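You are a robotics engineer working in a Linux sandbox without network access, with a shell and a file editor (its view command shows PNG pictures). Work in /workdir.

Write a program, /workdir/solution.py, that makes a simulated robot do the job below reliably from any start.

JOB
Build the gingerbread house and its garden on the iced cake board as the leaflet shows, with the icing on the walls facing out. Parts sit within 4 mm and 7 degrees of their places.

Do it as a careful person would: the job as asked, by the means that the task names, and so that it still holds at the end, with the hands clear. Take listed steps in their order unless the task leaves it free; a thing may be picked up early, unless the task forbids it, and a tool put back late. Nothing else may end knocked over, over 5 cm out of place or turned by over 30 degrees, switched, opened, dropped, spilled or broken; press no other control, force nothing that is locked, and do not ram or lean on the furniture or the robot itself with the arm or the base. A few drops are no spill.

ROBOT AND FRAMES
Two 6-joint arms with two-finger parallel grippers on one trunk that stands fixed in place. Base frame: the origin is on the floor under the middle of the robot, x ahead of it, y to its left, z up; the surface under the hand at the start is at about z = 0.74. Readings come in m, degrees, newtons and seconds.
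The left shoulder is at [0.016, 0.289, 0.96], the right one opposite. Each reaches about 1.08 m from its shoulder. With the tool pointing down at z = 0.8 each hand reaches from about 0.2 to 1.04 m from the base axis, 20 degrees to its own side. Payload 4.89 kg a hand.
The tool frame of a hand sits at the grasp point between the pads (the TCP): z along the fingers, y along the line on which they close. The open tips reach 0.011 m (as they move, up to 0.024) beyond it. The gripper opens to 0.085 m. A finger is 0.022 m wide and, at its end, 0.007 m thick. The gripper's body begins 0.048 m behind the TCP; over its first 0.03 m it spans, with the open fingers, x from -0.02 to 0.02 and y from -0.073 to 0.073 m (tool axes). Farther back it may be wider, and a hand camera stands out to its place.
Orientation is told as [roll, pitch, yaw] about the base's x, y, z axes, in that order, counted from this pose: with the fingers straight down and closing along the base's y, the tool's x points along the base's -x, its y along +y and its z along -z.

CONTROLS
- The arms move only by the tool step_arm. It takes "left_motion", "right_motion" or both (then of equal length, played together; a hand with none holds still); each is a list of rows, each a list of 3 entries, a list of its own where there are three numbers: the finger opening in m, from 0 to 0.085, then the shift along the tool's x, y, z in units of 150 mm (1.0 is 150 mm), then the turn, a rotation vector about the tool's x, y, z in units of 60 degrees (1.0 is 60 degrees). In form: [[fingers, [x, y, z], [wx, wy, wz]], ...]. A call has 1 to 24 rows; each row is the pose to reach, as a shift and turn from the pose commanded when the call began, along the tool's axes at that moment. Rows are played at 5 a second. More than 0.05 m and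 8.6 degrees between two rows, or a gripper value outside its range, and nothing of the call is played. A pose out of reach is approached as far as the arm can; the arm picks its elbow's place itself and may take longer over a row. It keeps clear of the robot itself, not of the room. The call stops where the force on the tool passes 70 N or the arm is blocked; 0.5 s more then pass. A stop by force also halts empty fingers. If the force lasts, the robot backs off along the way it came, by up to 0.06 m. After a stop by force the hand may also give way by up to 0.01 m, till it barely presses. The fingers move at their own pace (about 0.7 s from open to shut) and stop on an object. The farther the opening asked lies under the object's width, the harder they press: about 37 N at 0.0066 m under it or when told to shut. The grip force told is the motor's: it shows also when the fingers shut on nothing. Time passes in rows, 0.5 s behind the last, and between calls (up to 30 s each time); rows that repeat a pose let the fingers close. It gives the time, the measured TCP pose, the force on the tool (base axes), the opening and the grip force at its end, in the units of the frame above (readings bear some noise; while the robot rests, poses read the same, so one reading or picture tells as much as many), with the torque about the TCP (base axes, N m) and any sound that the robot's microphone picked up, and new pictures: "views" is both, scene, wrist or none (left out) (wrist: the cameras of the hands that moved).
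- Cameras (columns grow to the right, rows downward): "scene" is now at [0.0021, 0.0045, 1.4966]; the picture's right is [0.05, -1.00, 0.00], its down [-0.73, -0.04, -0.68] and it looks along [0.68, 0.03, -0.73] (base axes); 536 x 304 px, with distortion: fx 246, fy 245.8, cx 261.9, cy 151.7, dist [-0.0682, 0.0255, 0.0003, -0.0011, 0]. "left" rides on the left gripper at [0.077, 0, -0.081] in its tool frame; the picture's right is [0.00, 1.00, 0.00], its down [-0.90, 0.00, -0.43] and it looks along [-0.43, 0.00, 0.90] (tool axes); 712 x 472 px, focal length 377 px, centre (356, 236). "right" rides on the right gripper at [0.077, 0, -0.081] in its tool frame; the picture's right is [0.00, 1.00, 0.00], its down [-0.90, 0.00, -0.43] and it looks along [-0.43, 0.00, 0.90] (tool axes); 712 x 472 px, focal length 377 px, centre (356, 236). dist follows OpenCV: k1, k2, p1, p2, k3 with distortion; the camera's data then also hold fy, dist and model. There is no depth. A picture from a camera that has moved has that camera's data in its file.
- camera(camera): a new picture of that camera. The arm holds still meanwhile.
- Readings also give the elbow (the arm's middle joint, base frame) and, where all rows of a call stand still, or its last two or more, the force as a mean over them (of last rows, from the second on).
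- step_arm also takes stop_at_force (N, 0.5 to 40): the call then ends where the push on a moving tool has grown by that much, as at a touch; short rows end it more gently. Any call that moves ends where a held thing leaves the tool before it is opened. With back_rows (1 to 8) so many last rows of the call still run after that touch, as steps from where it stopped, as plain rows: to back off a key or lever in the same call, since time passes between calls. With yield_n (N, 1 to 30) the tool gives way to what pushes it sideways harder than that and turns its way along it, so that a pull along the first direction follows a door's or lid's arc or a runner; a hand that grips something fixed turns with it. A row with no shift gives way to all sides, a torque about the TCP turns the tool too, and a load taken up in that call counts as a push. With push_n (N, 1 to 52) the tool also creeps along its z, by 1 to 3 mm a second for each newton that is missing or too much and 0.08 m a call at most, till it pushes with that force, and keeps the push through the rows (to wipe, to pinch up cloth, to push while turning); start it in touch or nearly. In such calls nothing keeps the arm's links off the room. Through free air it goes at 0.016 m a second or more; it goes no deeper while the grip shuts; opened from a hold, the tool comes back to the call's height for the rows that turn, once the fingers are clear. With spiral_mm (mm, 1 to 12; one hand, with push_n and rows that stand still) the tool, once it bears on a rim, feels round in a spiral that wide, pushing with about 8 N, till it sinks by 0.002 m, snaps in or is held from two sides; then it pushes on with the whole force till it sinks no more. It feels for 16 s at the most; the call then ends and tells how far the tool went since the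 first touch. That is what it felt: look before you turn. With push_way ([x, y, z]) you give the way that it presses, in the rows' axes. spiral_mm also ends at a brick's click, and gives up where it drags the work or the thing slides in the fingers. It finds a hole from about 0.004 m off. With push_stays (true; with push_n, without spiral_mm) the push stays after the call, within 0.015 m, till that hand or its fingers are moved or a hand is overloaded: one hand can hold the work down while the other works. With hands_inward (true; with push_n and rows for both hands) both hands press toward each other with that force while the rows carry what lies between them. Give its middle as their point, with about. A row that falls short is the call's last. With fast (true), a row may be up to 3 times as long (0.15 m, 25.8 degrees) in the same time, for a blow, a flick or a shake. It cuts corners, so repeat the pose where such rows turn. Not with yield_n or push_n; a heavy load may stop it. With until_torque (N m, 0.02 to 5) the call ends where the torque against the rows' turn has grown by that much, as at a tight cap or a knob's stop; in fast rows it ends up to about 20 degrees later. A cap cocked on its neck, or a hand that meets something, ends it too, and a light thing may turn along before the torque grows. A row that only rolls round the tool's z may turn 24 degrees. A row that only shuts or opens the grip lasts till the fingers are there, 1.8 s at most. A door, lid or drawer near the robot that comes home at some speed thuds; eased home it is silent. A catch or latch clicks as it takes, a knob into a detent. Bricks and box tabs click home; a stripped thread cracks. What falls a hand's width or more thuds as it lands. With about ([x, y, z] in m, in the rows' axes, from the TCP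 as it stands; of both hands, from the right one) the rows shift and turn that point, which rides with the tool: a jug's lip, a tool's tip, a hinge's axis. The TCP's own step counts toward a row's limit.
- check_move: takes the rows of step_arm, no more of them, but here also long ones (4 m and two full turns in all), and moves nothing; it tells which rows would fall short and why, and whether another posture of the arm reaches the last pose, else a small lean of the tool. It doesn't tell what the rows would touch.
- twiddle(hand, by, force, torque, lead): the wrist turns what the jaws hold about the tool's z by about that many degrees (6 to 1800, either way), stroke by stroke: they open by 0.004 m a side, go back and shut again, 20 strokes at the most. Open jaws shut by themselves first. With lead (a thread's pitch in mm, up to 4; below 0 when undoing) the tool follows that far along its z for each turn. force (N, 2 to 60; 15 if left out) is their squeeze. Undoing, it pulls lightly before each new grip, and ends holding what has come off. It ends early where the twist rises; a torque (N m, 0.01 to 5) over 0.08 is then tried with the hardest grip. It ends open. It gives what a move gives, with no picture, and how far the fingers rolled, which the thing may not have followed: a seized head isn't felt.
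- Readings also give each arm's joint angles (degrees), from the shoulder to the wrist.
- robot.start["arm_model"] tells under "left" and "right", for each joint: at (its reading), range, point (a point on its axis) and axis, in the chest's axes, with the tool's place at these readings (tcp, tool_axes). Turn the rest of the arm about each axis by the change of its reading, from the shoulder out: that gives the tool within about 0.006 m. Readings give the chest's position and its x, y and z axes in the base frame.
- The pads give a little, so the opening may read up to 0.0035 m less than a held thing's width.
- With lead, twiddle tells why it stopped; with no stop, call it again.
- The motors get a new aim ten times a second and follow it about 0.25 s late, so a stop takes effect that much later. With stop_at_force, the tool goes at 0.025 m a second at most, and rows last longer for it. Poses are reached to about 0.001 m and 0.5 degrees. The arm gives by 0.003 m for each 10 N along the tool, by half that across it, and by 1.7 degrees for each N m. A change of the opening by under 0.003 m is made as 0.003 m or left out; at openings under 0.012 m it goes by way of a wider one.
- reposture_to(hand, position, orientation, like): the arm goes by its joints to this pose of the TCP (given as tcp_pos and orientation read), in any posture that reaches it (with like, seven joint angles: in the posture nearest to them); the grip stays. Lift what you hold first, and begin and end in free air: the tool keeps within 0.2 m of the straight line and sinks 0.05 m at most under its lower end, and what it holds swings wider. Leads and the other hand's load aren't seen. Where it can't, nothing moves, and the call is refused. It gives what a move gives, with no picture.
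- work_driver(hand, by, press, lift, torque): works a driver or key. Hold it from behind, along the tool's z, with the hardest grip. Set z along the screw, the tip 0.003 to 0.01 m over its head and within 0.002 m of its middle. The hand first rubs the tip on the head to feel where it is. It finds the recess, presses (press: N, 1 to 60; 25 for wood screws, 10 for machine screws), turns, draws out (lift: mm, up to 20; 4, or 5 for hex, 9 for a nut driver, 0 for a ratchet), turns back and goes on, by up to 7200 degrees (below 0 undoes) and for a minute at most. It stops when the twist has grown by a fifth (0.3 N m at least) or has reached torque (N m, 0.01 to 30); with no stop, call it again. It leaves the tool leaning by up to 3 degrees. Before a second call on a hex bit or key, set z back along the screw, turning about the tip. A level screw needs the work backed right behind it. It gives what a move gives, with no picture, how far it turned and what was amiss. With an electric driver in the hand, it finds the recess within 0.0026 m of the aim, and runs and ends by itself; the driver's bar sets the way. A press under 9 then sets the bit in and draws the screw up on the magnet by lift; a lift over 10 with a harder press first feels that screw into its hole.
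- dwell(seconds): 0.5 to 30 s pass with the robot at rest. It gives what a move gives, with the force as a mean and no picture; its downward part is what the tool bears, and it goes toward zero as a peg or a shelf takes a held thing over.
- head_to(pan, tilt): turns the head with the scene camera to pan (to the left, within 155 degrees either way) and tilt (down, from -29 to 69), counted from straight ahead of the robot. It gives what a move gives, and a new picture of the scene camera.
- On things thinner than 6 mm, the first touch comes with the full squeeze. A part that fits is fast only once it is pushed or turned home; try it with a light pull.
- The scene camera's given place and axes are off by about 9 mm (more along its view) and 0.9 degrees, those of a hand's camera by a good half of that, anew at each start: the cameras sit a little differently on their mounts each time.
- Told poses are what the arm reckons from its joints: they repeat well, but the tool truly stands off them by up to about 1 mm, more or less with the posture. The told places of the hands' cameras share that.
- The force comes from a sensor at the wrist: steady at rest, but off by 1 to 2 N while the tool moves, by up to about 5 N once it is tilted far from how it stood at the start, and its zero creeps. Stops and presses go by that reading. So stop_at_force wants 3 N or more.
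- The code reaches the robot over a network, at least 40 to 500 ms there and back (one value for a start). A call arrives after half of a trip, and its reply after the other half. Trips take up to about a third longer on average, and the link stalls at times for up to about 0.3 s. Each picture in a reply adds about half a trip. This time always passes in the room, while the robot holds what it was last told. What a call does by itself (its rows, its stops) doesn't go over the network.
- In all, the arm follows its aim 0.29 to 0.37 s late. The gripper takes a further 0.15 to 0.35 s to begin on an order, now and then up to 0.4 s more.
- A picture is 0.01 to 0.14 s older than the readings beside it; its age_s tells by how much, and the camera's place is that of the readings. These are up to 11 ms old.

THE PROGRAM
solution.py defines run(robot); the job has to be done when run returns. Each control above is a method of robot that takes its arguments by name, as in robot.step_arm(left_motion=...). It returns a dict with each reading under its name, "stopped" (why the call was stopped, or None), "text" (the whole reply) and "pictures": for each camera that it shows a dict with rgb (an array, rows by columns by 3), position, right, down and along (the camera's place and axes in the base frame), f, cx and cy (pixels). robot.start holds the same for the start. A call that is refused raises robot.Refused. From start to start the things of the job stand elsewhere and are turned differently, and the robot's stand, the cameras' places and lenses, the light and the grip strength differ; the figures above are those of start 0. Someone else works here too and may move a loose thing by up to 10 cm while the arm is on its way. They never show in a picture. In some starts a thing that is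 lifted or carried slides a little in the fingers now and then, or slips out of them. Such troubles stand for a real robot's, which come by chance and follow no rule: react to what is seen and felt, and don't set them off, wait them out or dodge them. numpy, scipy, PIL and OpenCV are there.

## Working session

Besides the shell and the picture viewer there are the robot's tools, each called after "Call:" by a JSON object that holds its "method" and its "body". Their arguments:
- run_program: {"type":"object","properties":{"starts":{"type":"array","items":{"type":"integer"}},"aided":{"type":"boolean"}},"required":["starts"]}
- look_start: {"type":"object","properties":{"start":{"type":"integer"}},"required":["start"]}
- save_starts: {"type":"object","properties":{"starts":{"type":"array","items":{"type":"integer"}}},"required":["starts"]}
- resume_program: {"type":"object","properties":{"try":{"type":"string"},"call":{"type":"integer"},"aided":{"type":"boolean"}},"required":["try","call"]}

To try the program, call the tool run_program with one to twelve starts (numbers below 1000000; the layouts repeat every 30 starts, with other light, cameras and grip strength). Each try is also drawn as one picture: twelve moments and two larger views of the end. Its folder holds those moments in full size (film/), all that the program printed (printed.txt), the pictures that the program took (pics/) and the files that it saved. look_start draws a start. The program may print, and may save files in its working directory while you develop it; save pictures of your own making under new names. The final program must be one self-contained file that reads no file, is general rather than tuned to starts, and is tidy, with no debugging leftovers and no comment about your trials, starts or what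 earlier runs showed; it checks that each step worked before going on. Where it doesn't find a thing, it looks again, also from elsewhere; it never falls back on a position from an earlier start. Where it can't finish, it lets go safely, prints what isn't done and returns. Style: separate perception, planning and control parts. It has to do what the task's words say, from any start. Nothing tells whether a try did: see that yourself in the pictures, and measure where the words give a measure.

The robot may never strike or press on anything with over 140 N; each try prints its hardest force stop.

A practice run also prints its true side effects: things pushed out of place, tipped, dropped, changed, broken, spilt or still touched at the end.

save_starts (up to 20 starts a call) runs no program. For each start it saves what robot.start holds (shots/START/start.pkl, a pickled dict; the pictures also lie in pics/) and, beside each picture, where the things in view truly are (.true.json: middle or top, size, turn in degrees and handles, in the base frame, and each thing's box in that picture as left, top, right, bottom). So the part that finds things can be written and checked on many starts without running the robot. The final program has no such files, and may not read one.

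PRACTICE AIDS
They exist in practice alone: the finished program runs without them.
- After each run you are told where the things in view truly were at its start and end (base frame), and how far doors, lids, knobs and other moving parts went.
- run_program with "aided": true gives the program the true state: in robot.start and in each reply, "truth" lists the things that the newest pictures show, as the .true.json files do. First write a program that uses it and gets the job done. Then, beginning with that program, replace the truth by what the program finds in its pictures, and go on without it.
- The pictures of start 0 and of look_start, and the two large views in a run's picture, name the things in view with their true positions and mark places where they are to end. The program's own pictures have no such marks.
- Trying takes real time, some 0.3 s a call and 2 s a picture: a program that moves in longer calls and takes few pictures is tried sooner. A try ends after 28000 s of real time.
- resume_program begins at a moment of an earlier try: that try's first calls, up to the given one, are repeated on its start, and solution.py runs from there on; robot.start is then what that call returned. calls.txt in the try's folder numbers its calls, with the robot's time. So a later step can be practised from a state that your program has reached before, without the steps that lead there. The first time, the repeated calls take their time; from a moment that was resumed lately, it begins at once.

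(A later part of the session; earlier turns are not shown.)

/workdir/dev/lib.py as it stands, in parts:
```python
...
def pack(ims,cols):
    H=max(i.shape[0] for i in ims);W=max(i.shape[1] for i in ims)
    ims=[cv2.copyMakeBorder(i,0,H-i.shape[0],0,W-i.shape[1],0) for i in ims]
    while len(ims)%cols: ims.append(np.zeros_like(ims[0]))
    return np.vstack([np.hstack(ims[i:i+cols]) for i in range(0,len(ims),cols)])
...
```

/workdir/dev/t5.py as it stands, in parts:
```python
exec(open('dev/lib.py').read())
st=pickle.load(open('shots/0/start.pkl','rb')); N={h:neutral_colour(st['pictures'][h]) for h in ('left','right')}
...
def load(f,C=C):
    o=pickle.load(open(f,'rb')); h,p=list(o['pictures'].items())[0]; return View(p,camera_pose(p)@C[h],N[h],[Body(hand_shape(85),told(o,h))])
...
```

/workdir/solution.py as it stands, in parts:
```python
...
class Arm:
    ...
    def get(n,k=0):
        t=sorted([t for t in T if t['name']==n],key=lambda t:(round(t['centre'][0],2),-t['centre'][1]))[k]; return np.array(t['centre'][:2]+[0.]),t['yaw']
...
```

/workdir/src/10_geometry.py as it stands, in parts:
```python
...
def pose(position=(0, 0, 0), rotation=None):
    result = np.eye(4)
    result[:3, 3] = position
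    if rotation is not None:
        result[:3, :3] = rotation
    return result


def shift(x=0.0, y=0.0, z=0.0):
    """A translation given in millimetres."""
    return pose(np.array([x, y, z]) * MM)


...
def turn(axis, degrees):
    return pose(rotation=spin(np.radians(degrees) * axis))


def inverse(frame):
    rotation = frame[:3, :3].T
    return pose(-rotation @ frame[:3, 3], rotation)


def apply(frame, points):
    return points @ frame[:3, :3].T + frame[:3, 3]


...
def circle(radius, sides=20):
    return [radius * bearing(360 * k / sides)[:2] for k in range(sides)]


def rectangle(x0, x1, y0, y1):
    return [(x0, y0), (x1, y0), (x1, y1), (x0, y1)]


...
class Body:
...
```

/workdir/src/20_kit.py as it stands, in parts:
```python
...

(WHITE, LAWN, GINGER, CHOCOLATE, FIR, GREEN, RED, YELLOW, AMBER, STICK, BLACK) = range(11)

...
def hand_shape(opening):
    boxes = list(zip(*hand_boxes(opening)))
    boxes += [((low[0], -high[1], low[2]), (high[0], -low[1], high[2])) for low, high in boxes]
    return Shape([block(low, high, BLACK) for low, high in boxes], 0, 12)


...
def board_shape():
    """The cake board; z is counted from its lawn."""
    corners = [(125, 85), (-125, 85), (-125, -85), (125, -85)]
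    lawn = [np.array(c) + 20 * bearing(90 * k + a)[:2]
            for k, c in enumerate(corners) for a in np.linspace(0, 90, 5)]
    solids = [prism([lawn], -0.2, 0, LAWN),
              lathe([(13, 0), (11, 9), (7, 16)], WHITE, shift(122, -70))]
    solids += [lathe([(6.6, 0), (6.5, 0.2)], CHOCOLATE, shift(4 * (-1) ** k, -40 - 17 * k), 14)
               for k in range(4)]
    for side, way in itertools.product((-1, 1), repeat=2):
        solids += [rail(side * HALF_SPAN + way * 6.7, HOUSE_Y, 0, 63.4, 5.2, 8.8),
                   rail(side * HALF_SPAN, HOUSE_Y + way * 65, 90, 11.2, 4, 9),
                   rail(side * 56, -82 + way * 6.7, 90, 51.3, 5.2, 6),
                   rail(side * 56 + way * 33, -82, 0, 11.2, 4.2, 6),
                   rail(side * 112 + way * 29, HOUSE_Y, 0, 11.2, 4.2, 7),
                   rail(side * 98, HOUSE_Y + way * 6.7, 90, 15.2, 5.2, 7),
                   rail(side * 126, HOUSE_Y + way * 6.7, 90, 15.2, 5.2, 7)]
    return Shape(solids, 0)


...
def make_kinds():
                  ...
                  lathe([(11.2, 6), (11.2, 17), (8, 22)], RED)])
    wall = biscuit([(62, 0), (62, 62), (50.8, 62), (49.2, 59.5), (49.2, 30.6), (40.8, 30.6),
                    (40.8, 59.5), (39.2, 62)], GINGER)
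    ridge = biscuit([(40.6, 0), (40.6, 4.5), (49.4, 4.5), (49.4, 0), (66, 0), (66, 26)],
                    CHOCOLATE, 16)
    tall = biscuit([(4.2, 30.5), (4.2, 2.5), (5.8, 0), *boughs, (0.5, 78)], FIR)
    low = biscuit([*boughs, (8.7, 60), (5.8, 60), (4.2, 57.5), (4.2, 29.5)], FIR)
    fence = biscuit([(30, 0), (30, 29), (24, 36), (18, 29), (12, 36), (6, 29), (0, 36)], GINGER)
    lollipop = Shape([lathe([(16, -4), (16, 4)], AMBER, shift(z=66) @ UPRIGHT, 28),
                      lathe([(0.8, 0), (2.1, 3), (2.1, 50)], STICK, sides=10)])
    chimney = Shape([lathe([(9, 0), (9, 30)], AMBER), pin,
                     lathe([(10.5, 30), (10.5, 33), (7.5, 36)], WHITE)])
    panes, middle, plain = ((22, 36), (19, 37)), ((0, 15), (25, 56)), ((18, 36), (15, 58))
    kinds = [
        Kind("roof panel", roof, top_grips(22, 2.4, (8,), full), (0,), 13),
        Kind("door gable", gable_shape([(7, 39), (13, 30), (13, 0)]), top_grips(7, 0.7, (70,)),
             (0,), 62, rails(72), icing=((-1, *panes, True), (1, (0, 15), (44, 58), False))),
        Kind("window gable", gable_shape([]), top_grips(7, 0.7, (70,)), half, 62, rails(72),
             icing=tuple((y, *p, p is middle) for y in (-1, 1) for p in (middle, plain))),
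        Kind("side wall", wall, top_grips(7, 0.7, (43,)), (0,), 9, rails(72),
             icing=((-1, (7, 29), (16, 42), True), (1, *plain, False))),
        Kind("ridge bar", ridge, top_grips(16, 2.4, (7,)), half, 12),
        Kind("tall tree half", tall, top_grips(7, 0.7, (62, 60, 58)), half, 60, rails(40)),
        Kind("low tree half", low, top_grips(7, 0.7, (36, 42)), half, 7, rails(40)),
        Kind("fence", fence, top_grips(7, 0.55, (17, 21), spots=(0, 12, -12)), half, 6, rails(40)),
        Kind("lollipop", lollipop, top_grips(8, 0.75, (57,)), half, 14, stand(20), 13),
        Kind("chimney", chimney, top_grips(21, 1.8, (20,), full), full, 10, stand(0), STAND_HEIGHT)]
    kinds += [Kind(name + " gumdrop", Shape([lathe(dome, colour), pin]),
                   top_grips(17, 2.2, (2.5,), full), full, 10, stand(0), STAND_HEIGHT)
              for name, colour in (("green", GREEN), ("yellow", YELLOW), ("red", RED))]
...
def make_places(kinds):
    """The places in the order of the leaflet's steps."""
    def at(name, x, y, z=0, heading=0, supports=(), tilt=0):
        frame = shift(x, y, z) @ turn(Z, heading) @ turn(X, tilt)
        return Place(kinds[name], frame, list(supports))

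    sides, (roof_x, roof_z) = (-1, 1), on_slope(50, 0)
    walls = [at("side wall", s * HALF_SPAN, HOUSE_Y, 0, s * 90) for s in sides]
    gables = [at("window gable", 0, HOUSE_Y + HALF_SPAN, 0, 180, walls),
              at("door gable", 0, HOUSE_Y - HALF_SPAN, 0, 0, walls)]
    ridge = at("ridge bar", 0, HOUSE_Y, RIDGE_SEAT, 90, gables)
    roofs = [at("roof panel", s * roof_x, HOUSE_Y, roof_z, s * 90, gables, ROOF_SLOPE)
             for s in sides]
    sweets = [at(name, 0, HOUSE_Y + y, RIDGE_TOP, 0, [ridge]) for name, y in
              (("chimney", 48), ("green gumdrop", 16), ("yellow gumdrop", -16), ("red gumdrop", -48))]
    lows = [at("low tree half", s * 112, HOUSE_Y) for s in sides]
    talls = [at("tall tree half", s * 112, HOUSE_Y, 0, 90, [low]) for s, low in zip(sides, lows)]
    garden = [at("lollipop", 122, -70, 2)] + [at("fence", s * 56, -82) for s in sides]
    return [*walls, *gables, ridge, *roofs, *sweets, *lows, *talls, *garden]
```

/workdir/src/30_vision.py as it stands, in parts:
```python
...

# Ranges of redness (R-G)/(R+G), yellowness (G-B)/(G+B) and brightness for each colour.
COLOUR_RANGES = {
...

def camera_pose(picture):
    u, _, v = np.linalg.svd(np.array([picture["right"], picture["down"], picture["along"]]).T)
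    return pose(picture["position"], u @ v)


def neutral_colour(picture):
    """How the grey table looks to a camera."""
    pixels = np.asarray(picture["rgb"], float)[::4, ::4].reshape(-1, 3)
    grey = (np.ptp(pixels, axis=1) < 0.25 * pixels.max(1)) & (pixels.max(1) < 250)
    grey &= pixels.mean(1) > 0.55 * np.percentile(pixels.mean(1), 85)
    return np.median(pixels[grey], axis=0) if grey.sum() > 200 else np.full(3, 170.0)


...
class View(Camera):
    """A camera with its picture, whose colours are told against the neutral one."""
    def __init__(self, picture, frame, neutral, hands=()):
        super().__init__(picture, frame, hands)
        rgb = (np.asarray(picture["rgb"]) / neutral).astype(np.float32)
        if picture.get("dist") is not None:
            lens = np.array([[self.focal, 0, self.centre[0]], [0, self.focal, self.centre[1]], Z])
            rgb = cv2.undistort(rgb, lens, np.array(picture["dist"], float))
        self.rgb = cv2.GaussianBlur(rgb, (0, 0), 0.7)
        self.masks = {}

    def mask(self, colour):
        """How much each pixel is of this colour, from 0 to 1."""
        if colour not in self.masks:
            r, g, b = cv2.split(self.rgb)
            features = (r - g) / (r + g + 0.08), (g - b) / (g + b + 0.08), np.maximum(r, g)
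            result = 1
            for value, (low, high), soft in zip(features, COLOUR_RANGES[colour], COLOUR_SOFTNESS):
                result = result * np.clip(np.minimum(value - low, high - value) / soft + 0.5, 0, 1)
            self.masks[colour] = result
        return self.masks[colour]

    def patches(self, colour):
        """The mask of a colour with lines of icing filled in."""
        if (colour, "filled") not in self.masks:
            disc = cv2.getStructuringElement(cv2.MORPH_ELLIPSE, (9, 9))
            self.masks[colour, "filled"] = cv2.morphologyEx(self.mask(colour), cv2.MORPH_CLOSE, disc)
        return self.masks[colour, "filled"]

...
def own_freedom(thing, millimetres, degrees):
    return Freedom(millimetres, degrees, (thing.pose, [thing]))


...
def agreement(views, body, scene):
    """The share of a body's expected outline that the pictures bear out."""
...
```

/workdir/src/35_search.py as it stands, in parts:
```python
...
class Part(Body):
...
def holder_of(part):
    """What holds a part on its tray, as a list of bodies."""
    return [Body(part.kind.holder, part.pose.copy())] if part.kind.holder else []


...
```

View /workdir/v/a.png

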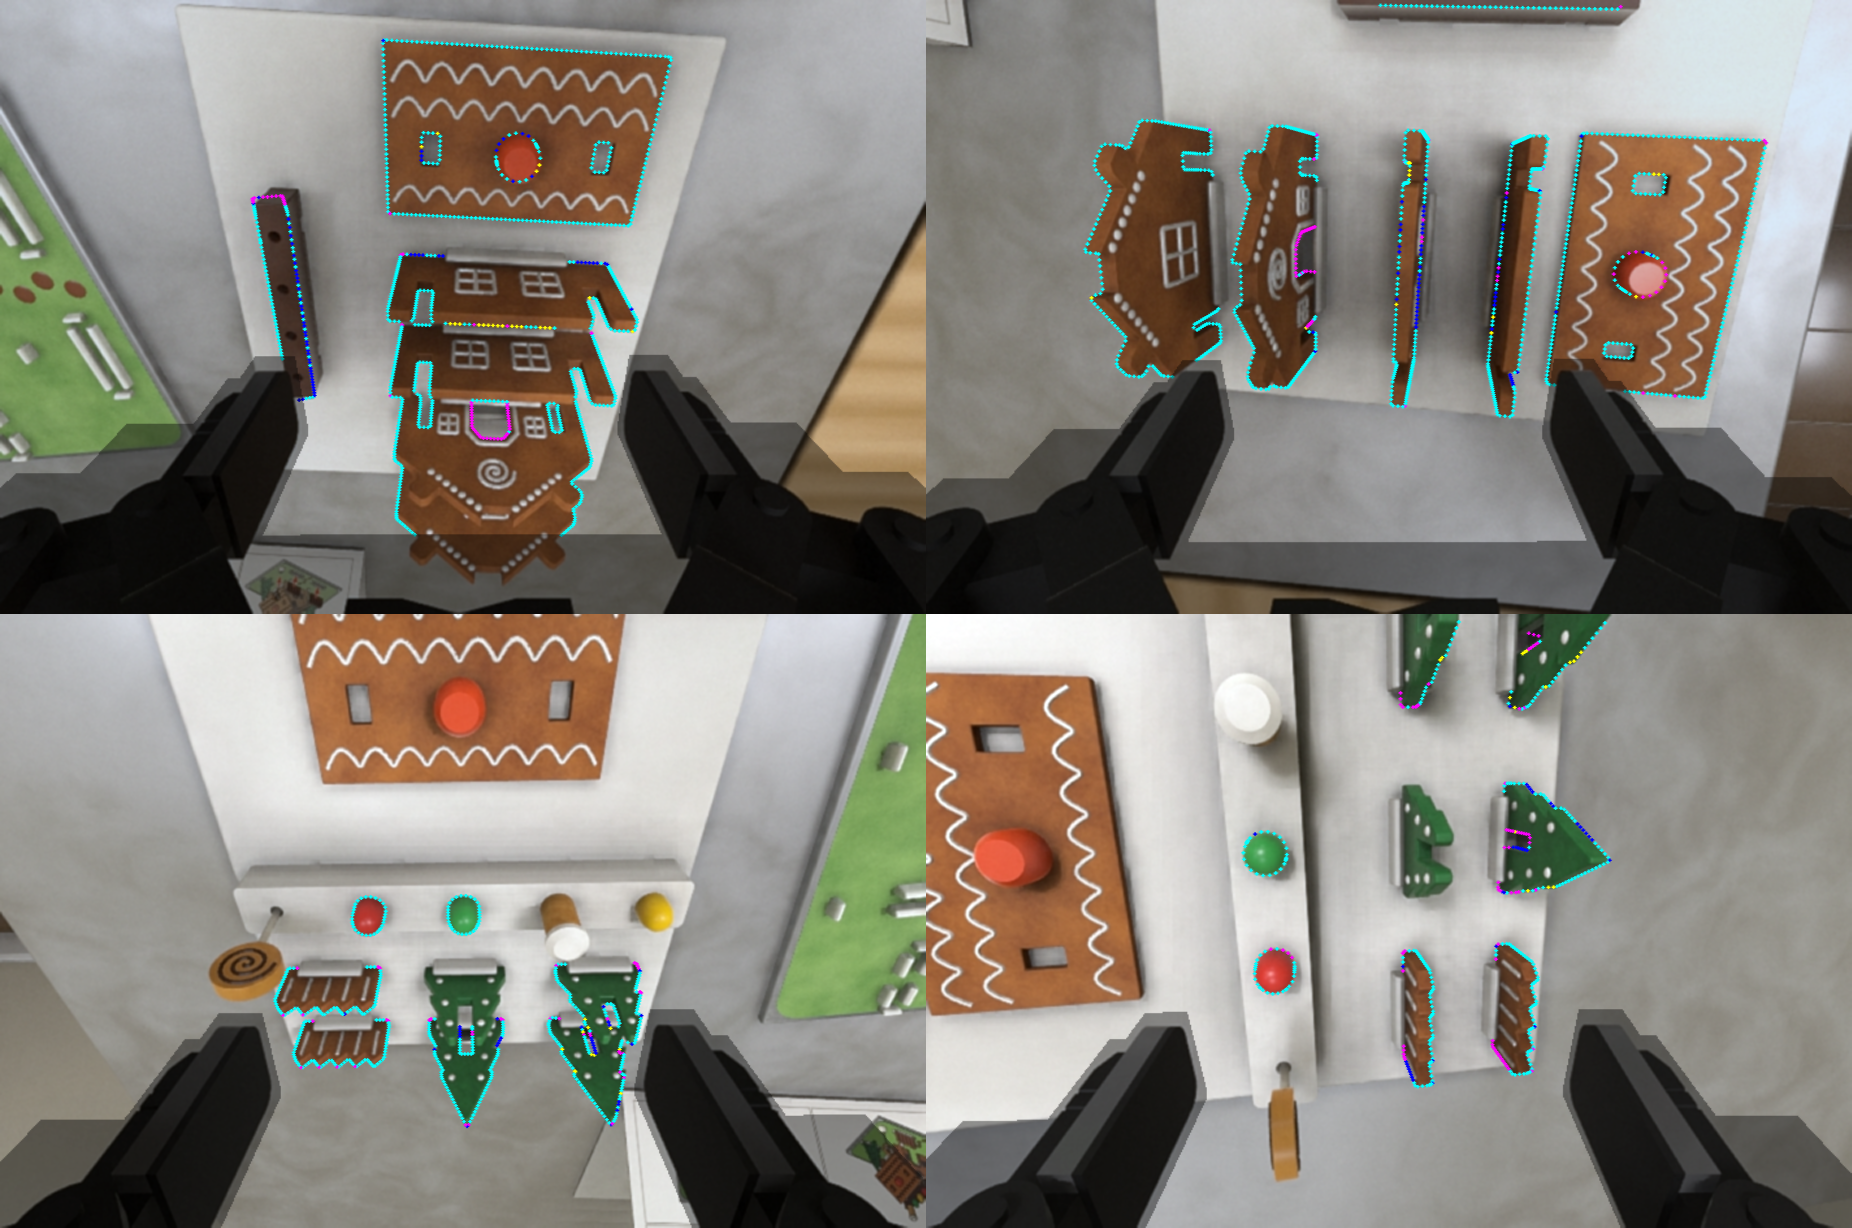

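```bash
cd /workdir; cat >> dev/lib.py <<'E'
import json
def told(o,h): return pose(o[h+'_tcp_pos'],Rotation.from_euler('xyz',o[h+'_orientation'],degrees=True).as_matrix()@np.diag([-1,1,-1]))
def true_layout(n,K,BS):
    T={}
    for f in glob.glob(f'/workdir/shots/{n%30}/pics/*.true.json'):
        for t in json.load(open(f))['things']: T[(t['name'],tuple(t['centre']))]=t
    g=lambda nm:[t for t in T.values() if t['name']==nm]
    P=lambda t,z:pose([*t['centre'][:2],z])@turn(Z,t['yaw'])
    board=Body(BS,P(g('iced cake board')[0],.748)); parts=[]
    def add(nm,F): parts.append(Part(K[nm].shape,F,K[nm]))
    for nm in('side wall','door gable','window gable'):
        for t in g(nm): add(nm,P(t,.75))
    for t in g('roof panel'): add('roof panel',P(t,.75)@shift(y=6.4))
    add('ridge bar',P(g('chocolate ridge bar')[0],.75)@turn(Z,90))
    F=P(g('wafer chimney')[0],.75)
    for nm,x,y,z in (('chimney',0,0,23),('yellow gumdrop',-50,0,23),('green gumdrop',50,0,23),('red gumdrop',100,0,23),('lollipop',150,0,3),('low tree half',-35,65,0),('low tree half',50,65,0),('tall tree half',-35,115,0),('tall tree half',50,115,0),('fence',135,65,0),('fence',135,115,0)): add(nm,F@shift(x,y,z))
    return board,parts
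def render(cam,bodies,sc=1):
    """z-buffer: returns colour id, body index, shade"""
    W,H=cam.size*sc; dep=np.zeros((H,W),np.float32); col=np.full((H,W),-1,np.int8); own=np.full((H,W),-1,np.int16); sh=np.ones((H,W),np.float32)
    f=cam.focal*sc; c=(cam.centre+.5)*sc-.5; U=((np.arange(W)-c[0])/f).astype(np.float32); Vv=((np.arange(H)-c[1])/f).astype(np.float32)
    for i,b in enumerate(bodies):
        T=inverse(cam.pose)@b.pose
        for s in b.shape.solids:
            L=apply(T,s.vertices)
            if L[:,2].min()<.01: continue
            F=L[:,:2]/L[:,2:]*f+c
            if F[:,0].max()<0 or F[:,1].max()<0 or F[:,0].min()>W or F[:,1].min()>H: continue
            Nn=s.normal@T[:3,:3].T; d=np.sum(Nn*apply(T,s.anchor),1); up=s.normal@b.pose[2,:3]
            if not hasattr(s,'loops'):
                s.loops=[]
                for k in range(len(d)):
                    e=np.flatnonzero(s.face==k); cut=[j+1 for j in range(len(e)-1) if s.head[e[j]]!=s.tail[e[j+1]]]; s.loops.append(np.split(s.tail[e],cut))
            for k in np.flatnonzero(d<-1e-6):
                P=F[s.loops[k][0]]; x0,y0=np.maximum(np.floor(P.min(0)).astype(int),0); x1,y1=np.minimum(np.ceil(P.max(0)).astype(int)+1,(W,H))
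                if x1<=x0 or y1<=y0: continue
                m=np.zeros((y1-y0,x1-x0),np.uint8); cv2.fillPoly(m,[np.round((F[l]-(x0,y0))*16).astype(np.int32) for l in s.loops[k]],1,8,4)
                iz=np.minimum((np.float32(Nn[k,0]/d[k])*U[x0:x1]+np.float32(Nn[k,2]/d[k]))+np.float32(Nn[k,1]/d[k])*Vv[y0:y1,None],np.float32(1/L[s.loops[k][0],2].min()))
                w=np.s_[y0:y1,x0:x1]; m=(m>0)&(iz>dep[w]); dep[w][m]=iz[m]; col[w][m]=s.colour; own[w][m]=i; sh[w][m]=.78+.22*up[k]
    return col,own,sh
E
cat > dev/col1.py <<'E'
exec(open('dev/lib.py').read())
K=make_kinds(); BS=board_shape(); D=[]; ims=[]
for n in range(30):
    st=pickle.load(open(f'shots/{n}/start.pkl','rb'))
    for h in ('left','right'):
        board,parts=true_layout(n,K,BS); S=[board]+parts+[x for p in parts for x in holder_of(p)]
        p=st['pictures'][h]; N=neutral_colour(p); v=View(p,camera_pose(p),N,[Body(hand_shape(85),told(st,g)) for g in('left','right')])
        fv=[own_freedom(v,6,.6)]; fit([v],[board]+parts,S,fv,(20,12,6,3))
        fit([v],[board]+parts,S,fv+[own_freedom(b,(1,1,.1),(.1,.1,.5)) for b in [board]+parts],(3,2))
        col,own,_=render(v,S+v.hands); ag=[agreement([v],b,S) for b in [board]+parts]
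        print(n,h,N,np.round(ag,1))
        for i,b in enumerate(S):
            if isinstance(b,Part) and b.kind.name=='roof panel' and n in(4,29): continue
            for c in np.unique(col[own==i]):
                m=(cv2.erode(((own==i)&(col==c)).astype(np.uint8),np.ones((3,3) if c==STICK else (5,5),np.uint8))>0)&(cv2.erode(v.unhidden,np.ones((31,31)))>0)
                px=v.rgb[m]
                if len(px): D.append((n,h,b.kind.name if isinstance(b,Part) else 'board' if i==0 else 'holder',int(c),px[np.random.permutation(len(px))[:300]]))
        px=v.rgb[cv2.erode((col==BLACK).astype(np.uint8),np.ones((41,41)))>0]; px=px[px.max(1)<.45]; D.append((n,h,'hand',BLACK,px[np.random.permutation(len(px))[:300]]))
pickle.dump(D,open('dev/col1.pkl','wb'))
E
time python dev/col1.py | awk 'NR%4==1||NR%4==2' | cut -c1-150; cat > dev/col2.py <<'E'
exec(open('dev/lib.py').read())
import sys
D=sum((pickle.load(open(f,'rb')) for f in sys.argv[1:]),[])
G=[('WHITE',WHITE,('board',)),('LAWN',LAWN,None),('GINGER',GINGER,None),('CHOC ridge',CHOCOLATE,('ridge bar',)),('CHOC dots',CHOCOLATE,('board',)),('FIR',FIR,None),('GREEN',GREEN,None),('RED gum',RED,('red gumdrop',)),('RED knob',RED,('roof panel',)),('YELLOW',YELLOW,None),('AMBER chim',AMBER,('chimney',)),('AMBER lolli',AMBER,('lollipop',)),('STICK',STICK,None),('BLACK',BLACK,None),('WHITE holder',WHITE,('holder',))]
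ims=[]
for nm,c,names in G:
    L=[d[4] for d in D if d[3]==c and (names is None or d[2] in names)]
    if not L: continue
    px=np.vstack(L); px=px[np.random.permutation(len(px))[:12000]]; r,g,b=px.T
    f=np.c_[(r-g)/(r+g+.08),(g-b)/(g+b+.08),np.maximum(r,g)]
    print(nm,len(px),[np.round(np.percentile(f[:,k],(2,10,50,90,98)),2) for k in range(3)])
    im=np.full((280,600,3),255,np.uint8); R=COLOUR_RANGES[c]
    A=lambda a,b:(int((a+.7)*200),int((1.1-b)*200)); Bq=lambda a,b:(int(300+(a+.7)*200),int(279-min(b,1.8)*150))
    for t in (-.5,0,.5): cv2.line(im,A(t,-1),A(t,2),(220,220,220)); cv2.line(im,A(-.7,t),A(.8,t),(220,220,220)); cv2.line(im,Bq(t,0),Bq(t,2),(220,220,220))
    for q,p in zip(f,px):
        k=tuple(int(x) for x in np.clip(p[::-1]*150,0,200)); cv2.circle(im,A(q[0],q[1]),0,k); cv2.circle(im,Bq(q[0],q[2]),0,k)
    cv2.rectangle(im,A(R[0][0],R[1][0]),A(R[0][1],R[1][1]),(255,0,0)); cv2.rectangle(im,Bq(R[0][0],R[2][0]),Bq(R[0][1],R[2][1]),(255,0,0))
    cv2.putText(im,nm,(3,14),0,.5,(0,0,0)); cv2.rectangle(im,(0,0),(599,279),0); ims.append(im)
cv2.imwrite('v/a.png',pack(ims,3))
E
python dev/col2.py dev/col1.pkl
```

```text
0 left [199. 185. 169.] [0.9 0.9 0.9 0.8 0.  0.9 0.9 0.7 0.8 0.9 0.  0.  0.  0.3 0.8 0.  0.  0.  0. ]
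0 right [167. 159. 147.] [0.9 0.  0.  0.  0.  0.  0.9 0.  0.8 0.7 0.8 0.9 0.5 0.8 0.8 0.7 0.7 0.7 0.8]
2 left [160. 148. 132.] [0.9 0.7 0.7 0.8 0.9 0.8 0.  0.7 0.  0.9 0.  0.  0.  0.7 0.  0.7 0.6 0.  0. ]
2 right [160. 149. 136.] [0.8 0.  0.  0.  0.  0.  0.9 0.  0.8 0.4 0.6 0.7 0.4 0.7 0.7 0.7 0.6 0.7 0.7]
4 left [190. 176. 163.] [0.8 0.9 0.9 0.6 0.  0.3 0.8 0.6 0.8 0.9 0.  0.  0.  0.6 0.6 0.6 0.7 0.  0. ]
4 right [172. 160. 148.] [0.9 0.  0.  0.  0.  0.  0.9 0.  0.8 0.6 0.9 0.9 0.4 0.7 0.8 0.7 0.7 0.8 0.8]
6 left [172. 162. 148.] [0.9 0.8 0.8 0.8 0.9 0.8 0.9 0.5 0.8 0.9 0.  0.  0.  0.7 0.5 0.7 0.7 0.  0. ]
6 right [169. 164. 153.] [0.9 0.  0.  0.  0.  0.  0.9 0.  0.8 0.4 0.6 0.7 0.1 0.8 0.7 0.8 0.8 0.7 0.8]
8 left [167. 159. 146.] [0.9 0.9 0.9 0.  0.8 1.  0.  0.8 0.  0.9 0.  0.  0.  0.8 0.  0.  0.  0.  0. ]
8 right [202. 177. 158.] [0.9 0.  0.  0.  0.  0.  0.9 0.  0.8 0.6 0.8 0.8 0.5 0.8 0.8 0.9 0.9 0.7 0.7]
10 left [152. 144. 130.] [0.9 0.  0.9 0.7 1.  0.  0.  0.8 0.  0.  0.  0.  0.  0.5 0.  0.8 0.  0.  0. ]
10 right [178. 174. 166.] [0.9 0.  0.  0.  0.  0.  0.8 0.  0.7 0.8 0.9 0.9 0.5 0.8 0.8 0.7 0.7 0.6 0.5]
12 left [156. 147. 137.] [0.9 0.9 0.9 0.7 0.  0.9 0.  0.5 0.  0.9 0.  0.  0.  0.8 0.  0.6 0.  0.  0. ]
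12 right [150. 148. 141.] [0.8 0.  0.  0.  0.  0.  0.9 0.  0.8 0.8 0.8 0.8 0.6 0.7 0.8 0.8 0.8 0.7 0.6]
14 left [186. 180. 169.] [0.9 0.9 0.9 0.8 0.9 0.9 0.8 0.7 0.8 0.9 0.  0.  0.  0.8 0.8 0.8 0.8 0.  0. ]
14 right [154. 149. 137.] [0.9 0.  0.  0.  0.  0.  0.9 0.  0.8 0.8 0.9 0.9 0.5 0.7 0.8 0.6 0.8 0.6 0.6]
16 left [190. 166. 147.] [0.9 0.  0.9 0.7 0.9 0.  0.  0.5 0.  0.  0.  0.  0.  0.  0.  0.  0.  0.  0. ]
16 right [181. 174. 160.] [0.9 0.  0.  0.  0.  0.  0.8 0.  0.7 0.9 0.8 0.8 0.5 0.7 0.8 0.6 0.7 0.6 0.6]
18 left [176. 165. 149.] [0.9 0.6 0.7 0.8 0.9 0.9 0.  0.8 0.  0.8 0.  0.  0.  0.8 0.  0.8 0.  0.  0. ]
18 right [182. 170. 164.] [0.9 0.  0.  0.  0.  0.  0.9 0.  0.8 0.6 0.7 0.9 0.6 0.7 0.8 0.6 0.8 0.7 0.7]
20 left [176. 164. 150.] [0.9 0.6 0.7 0.7 0.9 0.8 0.  0.5 0.  0.  0.  0.  0.  0.7 0.  0.7 0.  0.  0. ]
20 right [163. 150. 134.] [0.  0.  0.  0.  0.  0.  0.  0.  0.  0.  0.  0.  0.  0.7 0.8 0.6 0.6 0.9 0.5]
22 left [154. 147. 134.] [0.9 0.8 0.6 0.7 0.9 0.  0.  0.6 0.  0.9 0.  0.  0.  0.8 0.  0.8 0.4 0.  0. ]
22 right [149. 136. 120.] [0.9 0.  0.  0.  0.  0.  0.  0.  0.7 0.4 0.5 0.7 0.  0.6 0.5 0.6 0.6 0.7 0.7]
24 left [162. 151. 141.] [0.9 0.9 0.9 0.8 0.9 0.9 0.8 0.5 0.  0.8 0.  0.  0.  0.8 0.  0.8 0.4 0.  0. ]
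24 right [185. 180. 168.] [0.8 0.  0.  0.  0.  0.  0.9 0.  0.8 0.  0.9 0.9 0.6 0.8 0.8 0.8 0.9 0.9 0.8]
26 left [147. 139. 127.] [0.9 0.  0.8 0.9 0.9 0.  0.  0.9 0.  0.  0.  0.  0.  0.7 0.  0.7 0.  0.  0. ]
26 right [165. 154. 140.] [0.9 0.  0.  0.  0.  0.  0.9 0.  0.8 0.5 0.8 0.9 0.5 0.7 0.7 0.7 0.7 0.7 0.6]
28 left [171. 167. 157.] [0.9 0.9 0.9 0.8 0.8 0.9 0.  1.  0.  0.8 0.  0.  0.  0.9 0.  0.8 0.  0.  0. ]
28 right [181. 175. 161.] [0.9 0.  0.  0.  0.  0.  0.8 0.  0.8 0.4 0.6 0.6 0.5 0.7 0.7 0.7 0.6 0.7 0.7]
WHITE 12000 [array([-0.03, -0.02, -0.01,  0.  ,  0.01]), array([-0.02,  0.  ,  0.02,  0.06,  0.08]), array([0.51, 0.7 , 1.09, 1.44, 1.54])]
LAWN 12000 [array([-0.14, -0.14, -0.13, -0.11, -0.11]), array([0.22, 0.23, 0.25, 0.27, 0.28]), array([0.66, 0.75, 0.91, 1.08, 1.14])]
GINGER 12000 [array([0.02, 0.06, 0.21, 0.23, 0.25]), array([0.01, 0.04, 0.2 , 0.25, 0.28]), array([0.41, 0.51, 0.73, 1.02, 1.22])]
CHOC ridge 9000 [array([0.03, 0.05, 0.12, 0.16, 0.22]), array([0.01, 0.02, 0.05, 0.1 , 0.13]), array([0.21, 0.35, 0.47, 0.59, 0.71])]
CHOC dots 6931 [array([0.09, 0.11, 0.18, 0.2 , 0.21]), array([0.02, 0.04, 0.12, 0.17, 0.2 ]), array([0.47, 0.51, 0.69, 0.9 , 1.01])]
FIR 12000 [array([-0.33, -0.3 , -0.24, -0.09, -0.03]), array([0.03, 0.1 , 0.22, 0.26, 0.28]), array([0.28, 0.36, 0.47, 0.64, 0.95])]
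GREEN 5157 [array([-0.38, -0.37, -0.34, -0.26, -0.2 ]), array([0.2 , 0.23, 0.29, 0.31, 0.32]), array([0.51, 0.6 , 0.82, 1.  , 1.11])]
RED gum 4824 [array([0.33, 0.39, 0.47, 0.5 , 0.51]), array([0.01, 0.02, 0.05, 0.07, 0.08]), array([0.75, 0.86, 1.09, 1.27, 1.38])]
RED knob 12000 [array([0.21, 0.37, 0.41, 0.47, 0.49]), array([0.04, 0.13, 0.2 , 0.3 , 0.37]), array([0.63, 0.78, 1.2 , 1.38, 1.47])]
YELLOW 10003 [array([0.03, 0.07, 0.09, 0.11, 0.12]), array([0.36, 0.43, 0.58, 0.67, 0.71]), array([0.7 , 0.86, 1.19, 1.41, 1.53])]
AMBER chim 5476 [array([0.13, 0.14, 0.15, 0.17, 0.18]), array([0.24, 0.26, 0.28, 0.3 , 0.31]), array([0.54, 0.61, 0.76, 0.92, 0.98])]
AMBER lolli 7808 [array([0.1 , 0.13, 0.15, 0.17, 0.19]), array([0.09, 0.15, 0.25, 0.34, 0.36]), array([0.5 , 0.61, 0.88, 1.31, 1.41])]
STICK 499 [array([0.01, 0.01, 0.02, 0.02, 0.03]), array([0.02, 0.02, 0.03, 0.04, 0.05]), array([0.56, 0.69, 0.88, 1.01, 1.09])]
BLACK 12000 [array([-0.01, -0.  ,  0.02,  0.04,  0.07]), array([-0.01, -0.  ,  0.03,  0.06,  0.1 ]), array([0.05, 0.1 , 0.17, 0.26, 0.4 ])]
WHITE holder 12000 [array([-0.01, -0.  ,  0.01,  0.01,  0.02]), array([-0.01, -0.  ,  0.01,  0.02,  0.03]), array([0.53, 0.75, 0.99, 1.31, 1.45])]
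real	0m22.997s
user	0m32.367s
sys	0m0.102s
```

View /workdir/v/a.png

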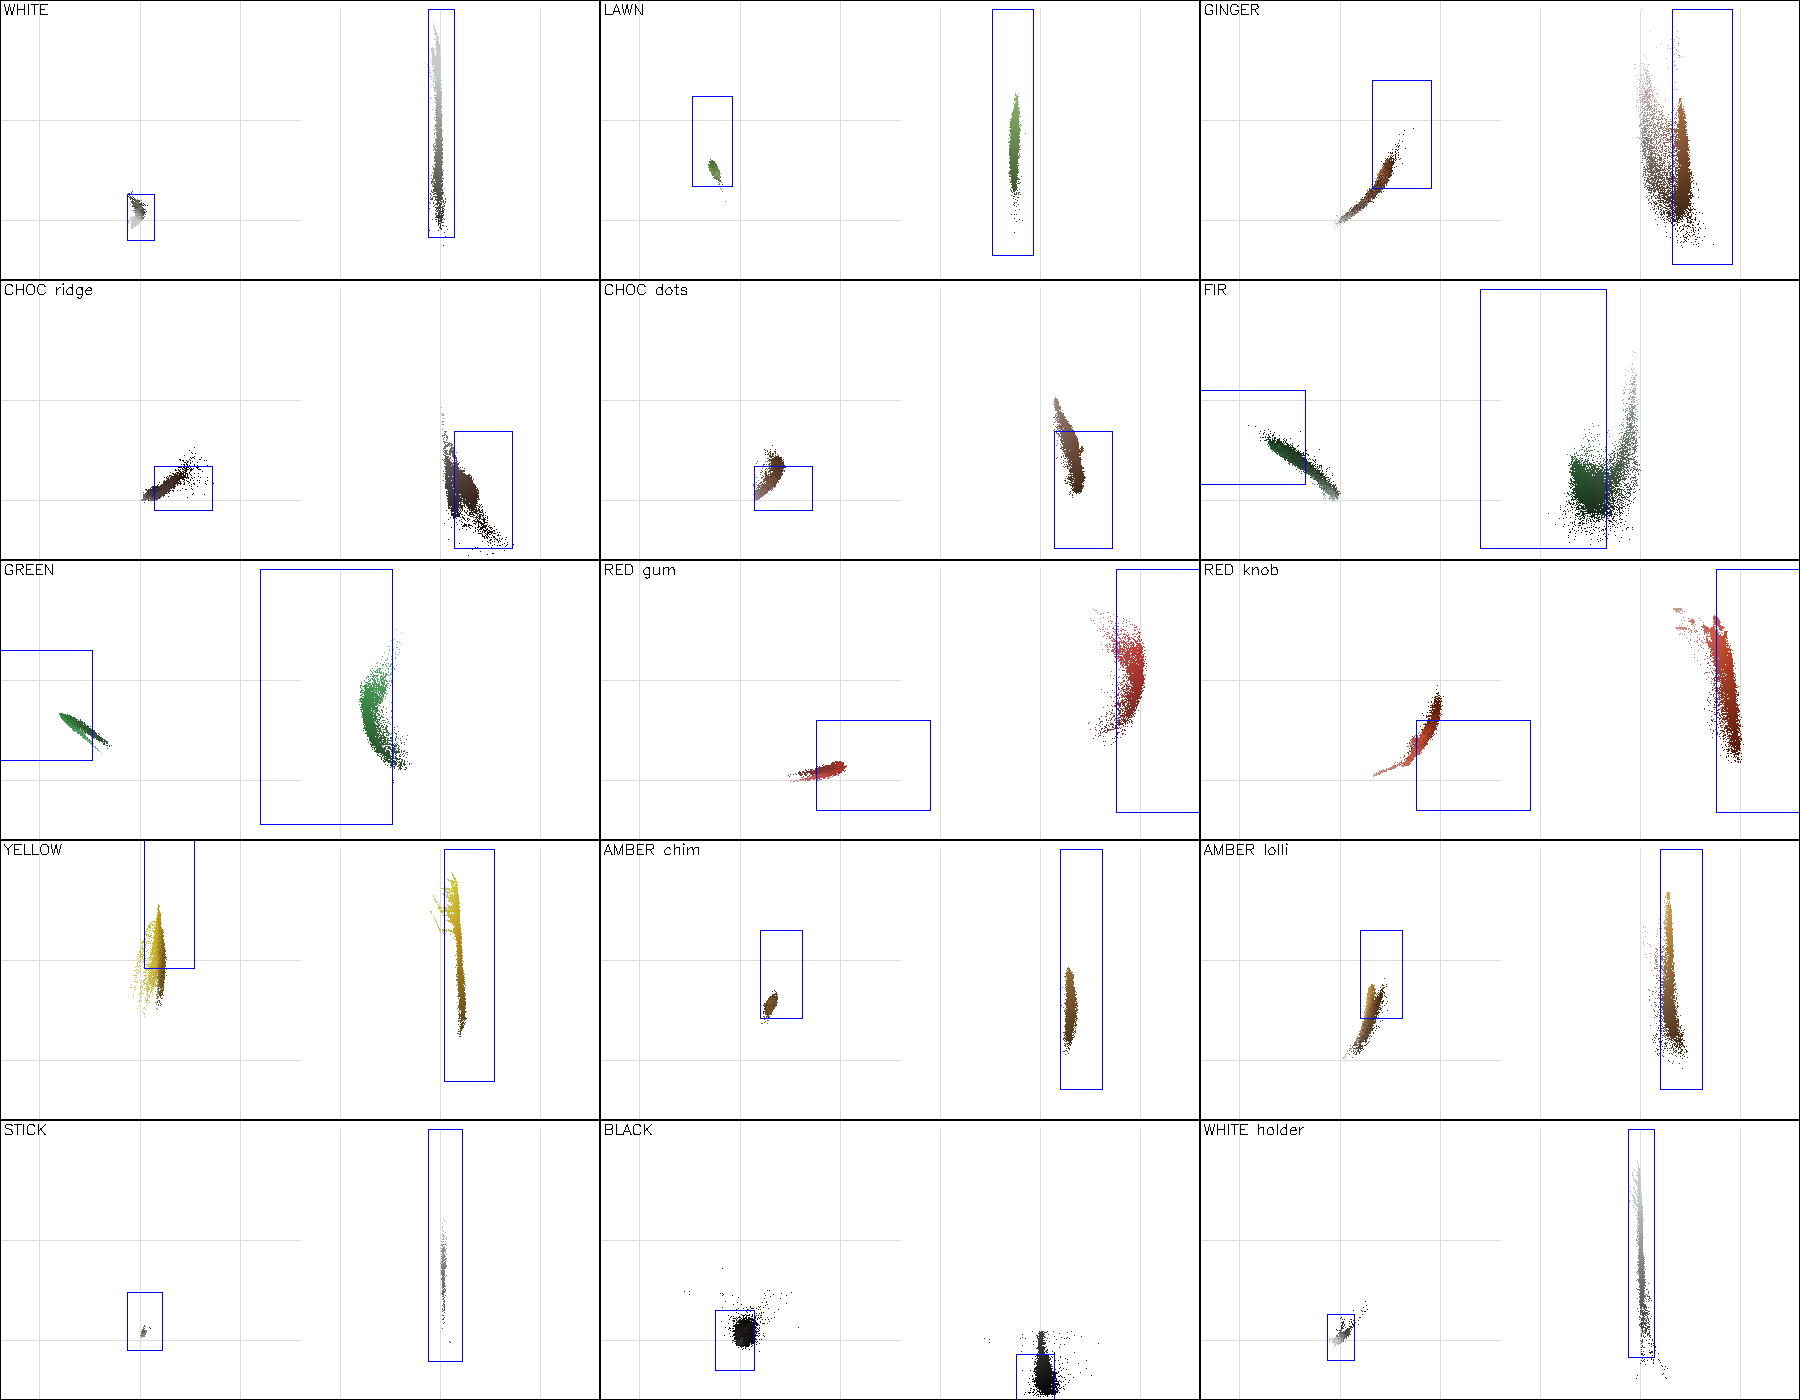

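```bash
cd /workdir; python - <<'E'
s=open('/workdir/src/20_kit.py').read()
s=s.replace("(WHITE, LAWN, GINGER, CHOCOLATE, FIR, GREEN, RED, YELLOW, AMBER, STICK, BLACK) = range(11)","WHITE, BLACK, LAWN, STONE, GINGER, CHOCOLATE, AMBER, GREEN, RED, YELLOW = range(10)")
s=s.replace("STICK","WHITE").replace("FIR","GREEN").replace("(6.5, 0.2)], CHOCOLATE","(6.5, 0.2)], STONE")
open('/workdir/src/20_kit.py','w').write(s)
s=open('/workdir/src/30_vision.py').read()
a=s.index('# Ranges of redness'); b=s.index('def camera_pose')
s=s[:a]+'''# How each material looks, from shade to shine: redness, yellowness and brightness.
SHADES = {
    WHITE: [(0.01, 0.04, 0.42), (-0.01, 0.06, 0.6), (0.01, 0.01, 0.7), (0, 0.01, 2)],
    BLACK: [(0.03, 0.04, 0), (0.01, 0.02, 0.26)],
    LAWN: [(-0.12, 0.28, 0.25), (-0.13, 0.25, 0.8), (-0.11, 0.23, 1.3)],
    STONE: [(0.20, 0.17, 0.3), (0.18, 0.12, 0.7), (0.10, 0.04, 1)],
    GINGER: [(0.27, 0.34, 0.2), (0.21, 0.22, 0.4), (0.20, 0.22, 1.2)],
    CHOCOLATE: [(0.23, 0.16, 0.12), (0.13, 0.07, 0.42), (0.07, 0.03, 0.38), (0.06, 0.02, 0.55)],
    AMBER: [(0.15, 0.28, 0.4), (0.15, 0.30, 0.9), (0.14, 0.35, 1.5)],
    GREEN: [(-0.23, 0.21, 0.15), (-0.22, 0.19, 0.5), (-0.36, 0.30, 0.8), (-0.26, 0.21, 1.1)],
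    RED: [(0.47, 0.34, 0.6), (0.38, 0.13, 1.4), (0.48, 0.05, 1.1), (0.40, 0.03, 0.6)],
    YELLOW: [(0.11, 0.43, 0.6), (0.09, 0.65, 1.2), (0.05, 0.50, 1.5)],
}
LOOKS_LIKE = {STONE: (GINGER, CHOCOLATE, AMBER), GINGER: (AMBER,)}
SHADE_ORIGIN, SHADE_STEP, SHADE_CELLS = (-0.6, -0.3, 0), (0.01, 0.01, 0.05), (130, 120, 36)


@functools.lru_cache(maxsize=None)
def colour_tables():
    """For each material and each cell of the shades: how surely it is of that material."""
    weights = np.array([1, 1, 0.15])
    cells = (np.indices(SHADE_CELLS).reshape(3, -1).T * SHADE_STEP + SHADE_ORIGIN) * weights
    distance = {}
    for colour, shades in SHADES.items():
        distance[colour] = np.inf
        for a, b in zip(shades * weights, shades[1:] * weights):
            share = np.clip((cells - a) @ (b - a) / np.sum((b - a) ** 2), 0, 1)[:, None]
            distance[colour] = np.minimum(distance[colour],
                                          np.linalg.norm(cells - a - share * (b - a), axis=1))
    tables = {}
    for colour in SHADES:
        rivals = set(SHADES) - {colour, STONE, *LOOKS_LIKE.get(colour, ())}
        lead = np.min([distance[rival] for rival in rivals], axis=0) - distance[colour]
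        tables[colour] = np.clip(0.5 + lead / 0.06, 0, 1).astype(np.float32)
    return tables


'''+s[b:]
a=s.index('        if colour not in self.masks:'); b=s.index('    def patches')
s=s[:a]+'''        if colour not in self.masks:
            self.masks[colour] = colour_tables()[colour][self.cells]
        return self.masks[colour]

'''+s[b:]
s=s.replace('''        self.masks = {}
''','''        r, g, b = cv2.split(self.rgb)
        shades = (r - g) / (r + g + 0.08), (g - b) / (g + b + 0.08), np.maximum(r, g)
        cells = [((value - origin) / step + 0.5).astype(int)
                 for value, origin, step in zip(shades, SHADE_ORIGIN, SHADE_STEP)]
        self.cells = np.ravel_multi_index(cells, SHADE_CELLS, mode="clip")
        self.masks = {}
''')
open('/workdir/src/30_vision.py','w').write(s)
E
cat >> dev/lib.py <<'E'
PAL={WHITE:(235,235,235),BLACK:(0,0,0),LAWN:(90,200,140),GINGER:(30,100,190),CHOCOLATE:(160,40,100),AMBER:(255,200,0),GREEN:(0,110,0),RED:(0,0,255),YELLOW:(0,255,255)}
def labels(v): return np.clip(sum(v.mask(c)[:,:,None]*np.array(p) for c,p in PAL.items())/(1e-3+sum(v.mask(c) for c in PAL))[:,:,None],0,255).astype(np.uint8)
E
sed -i 's/^cv2.imwrite.*$//' dev/t5.py; cat >> dev/t5.py <<'E'
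    ims+=[cv2.resize(labels(V[k]),None,fx=1.3,fy=1.3) for k in (0,2)]
cv2.imwrite('v/a.png',pack(ims[2:],2))
E
time python dev/t5.py
```

```text
      0.86 [567.17 387.75 749.36   0.57  -0.04 -93.08]
      0.31 [555.24 405.01 748.87  -0.19  -0.19  86.93]
      0.29 [553.54 373.52 748.89  -0.25  -0.18  86.93]
      0.3 [555.86 416.34 749.04  -0.1   -0.46  86.89]
L roof panel 1 0.91
      0.76 [803.34 375.12 750.53   0.11  -0.04 -92.99]
      0.75 [743.38 378.32 750.52   0.01   0.03 -93.02]
      0.31 [805.89 395.56 750.52   0.59  -1.1  -90.48]
L door gable 1 0.63
      0.3 [633.59 384.43 750.02   1.68   2.89  87.03]
      0.68 [743.39 378.32 750.51   0.02  -0.02  86.98]
      0.24 [684.18 381.74 751.52  -1.51  -1.43  86.67]
L window gable 1 0.58
      0.87 [683.81 381.6  750.05   0.01  -0.08 -93.05]
      0.95 [633.72 384.31 749.26   0.    -0.07 -93.06]
      0.39 [634.55 405.88 749.07   0.13   0.59 -93.1 ]
      0.42 [632.54 362.64 749.01  -0.33  -0.29 -93.07]
L side wall 2 0.7
      0.9 [651.6  258.15 750.07  -0.47   0.44  -3.14]
      0.55 [636.67 258.95 750.14  -0.46   0.5   -3.15]
      0.51 [671.96 256.84 749.37  -0.34   1.13  -3.41]
L ridge bar 1 0.4
L tall tree half 0 0.35
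L low tree half 0 0.31
L fence 0 0.27
L lollipop 0 0.25
L chimney 0 0.05
L green gumdrop 0 0.01
L yellow gumdrop 0 0.03
L red gumdrop 0 0.03
      0.42 [ 595.18 -279.54  749.78    0.45    0.68   89.88]
      0.23 [ 582.28 -263.64  751.76    2.3     2.43   89.85]
      0.23 [ 582.22 -295.1   752.2     2.66    2.95   89.82]
R roof panel 0 0.34
      0.71 [ 811.86 -194.71  749.74   -1.45   -1.33   83.32]
      0.74 [ 808.81 -279.77  749.97    0.07   -0.04   89.92]
      0.44 [ 757.28 -194.87  749.8     0.89    1.11   93.16]
      0.37 [ 758.98 -279.73  749.59    0.01   -0.06   90.06]
R tall tree half 2 0.53
      0.66 [ 758.54 -279.71  750.31    0.08   -0.03   89.44]
      0.68 [ 757.45 -194.92  750.11    0.79    1.29   92.34]
      0.11 [ 759.14 -212.89  749.78    0.77    1.2    98.48]
      0.06 [ 756.9  -261.64  750.15    1.35    1.32   91.65]
R low tree half 2 0.51
      0.21 [ 592.51 -332.33  749.95    0.07    0.22    0.07]
      0.19 [ 592.79 -225.21  750.03   -0.74   -0.14    3.23]
      0.62 [ 810.33 -365.19  749.22   -2.41   -1.9    90.2 ]
      0.16 [ 570.73 -311.86  750.14   -0.04    0.93   75.86]
R fence 1 0.38
      0.47 [ 693.65 -379.79  752.66    1.36    1.14   89.88]
R lollipop 0 0.28
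R chimney 0 0.05
      0.83 [ 693.88 -279.61  773.27   -0.18    0.26   -0.11]
      0.0 [ 836.12 -179.25  772.98    0.05    0.01   -0.03]
R green gumdrop 1 0.1
      0.69 [ 694.07 -179.45  773.29    0.11   -0.02    0.33]
R yellow gumdrop 1 0.07
      0.82 [ 693.8  -329.79  773.     -0.59    0.23   -0.19]
      0.2 [ 602.88 -279.13  773.09    0.15   -0.03   -0.05]
R red gumdrop 1 0.1
real	0m7.824s
user	0m8.267s
sys	0m0.200s
```

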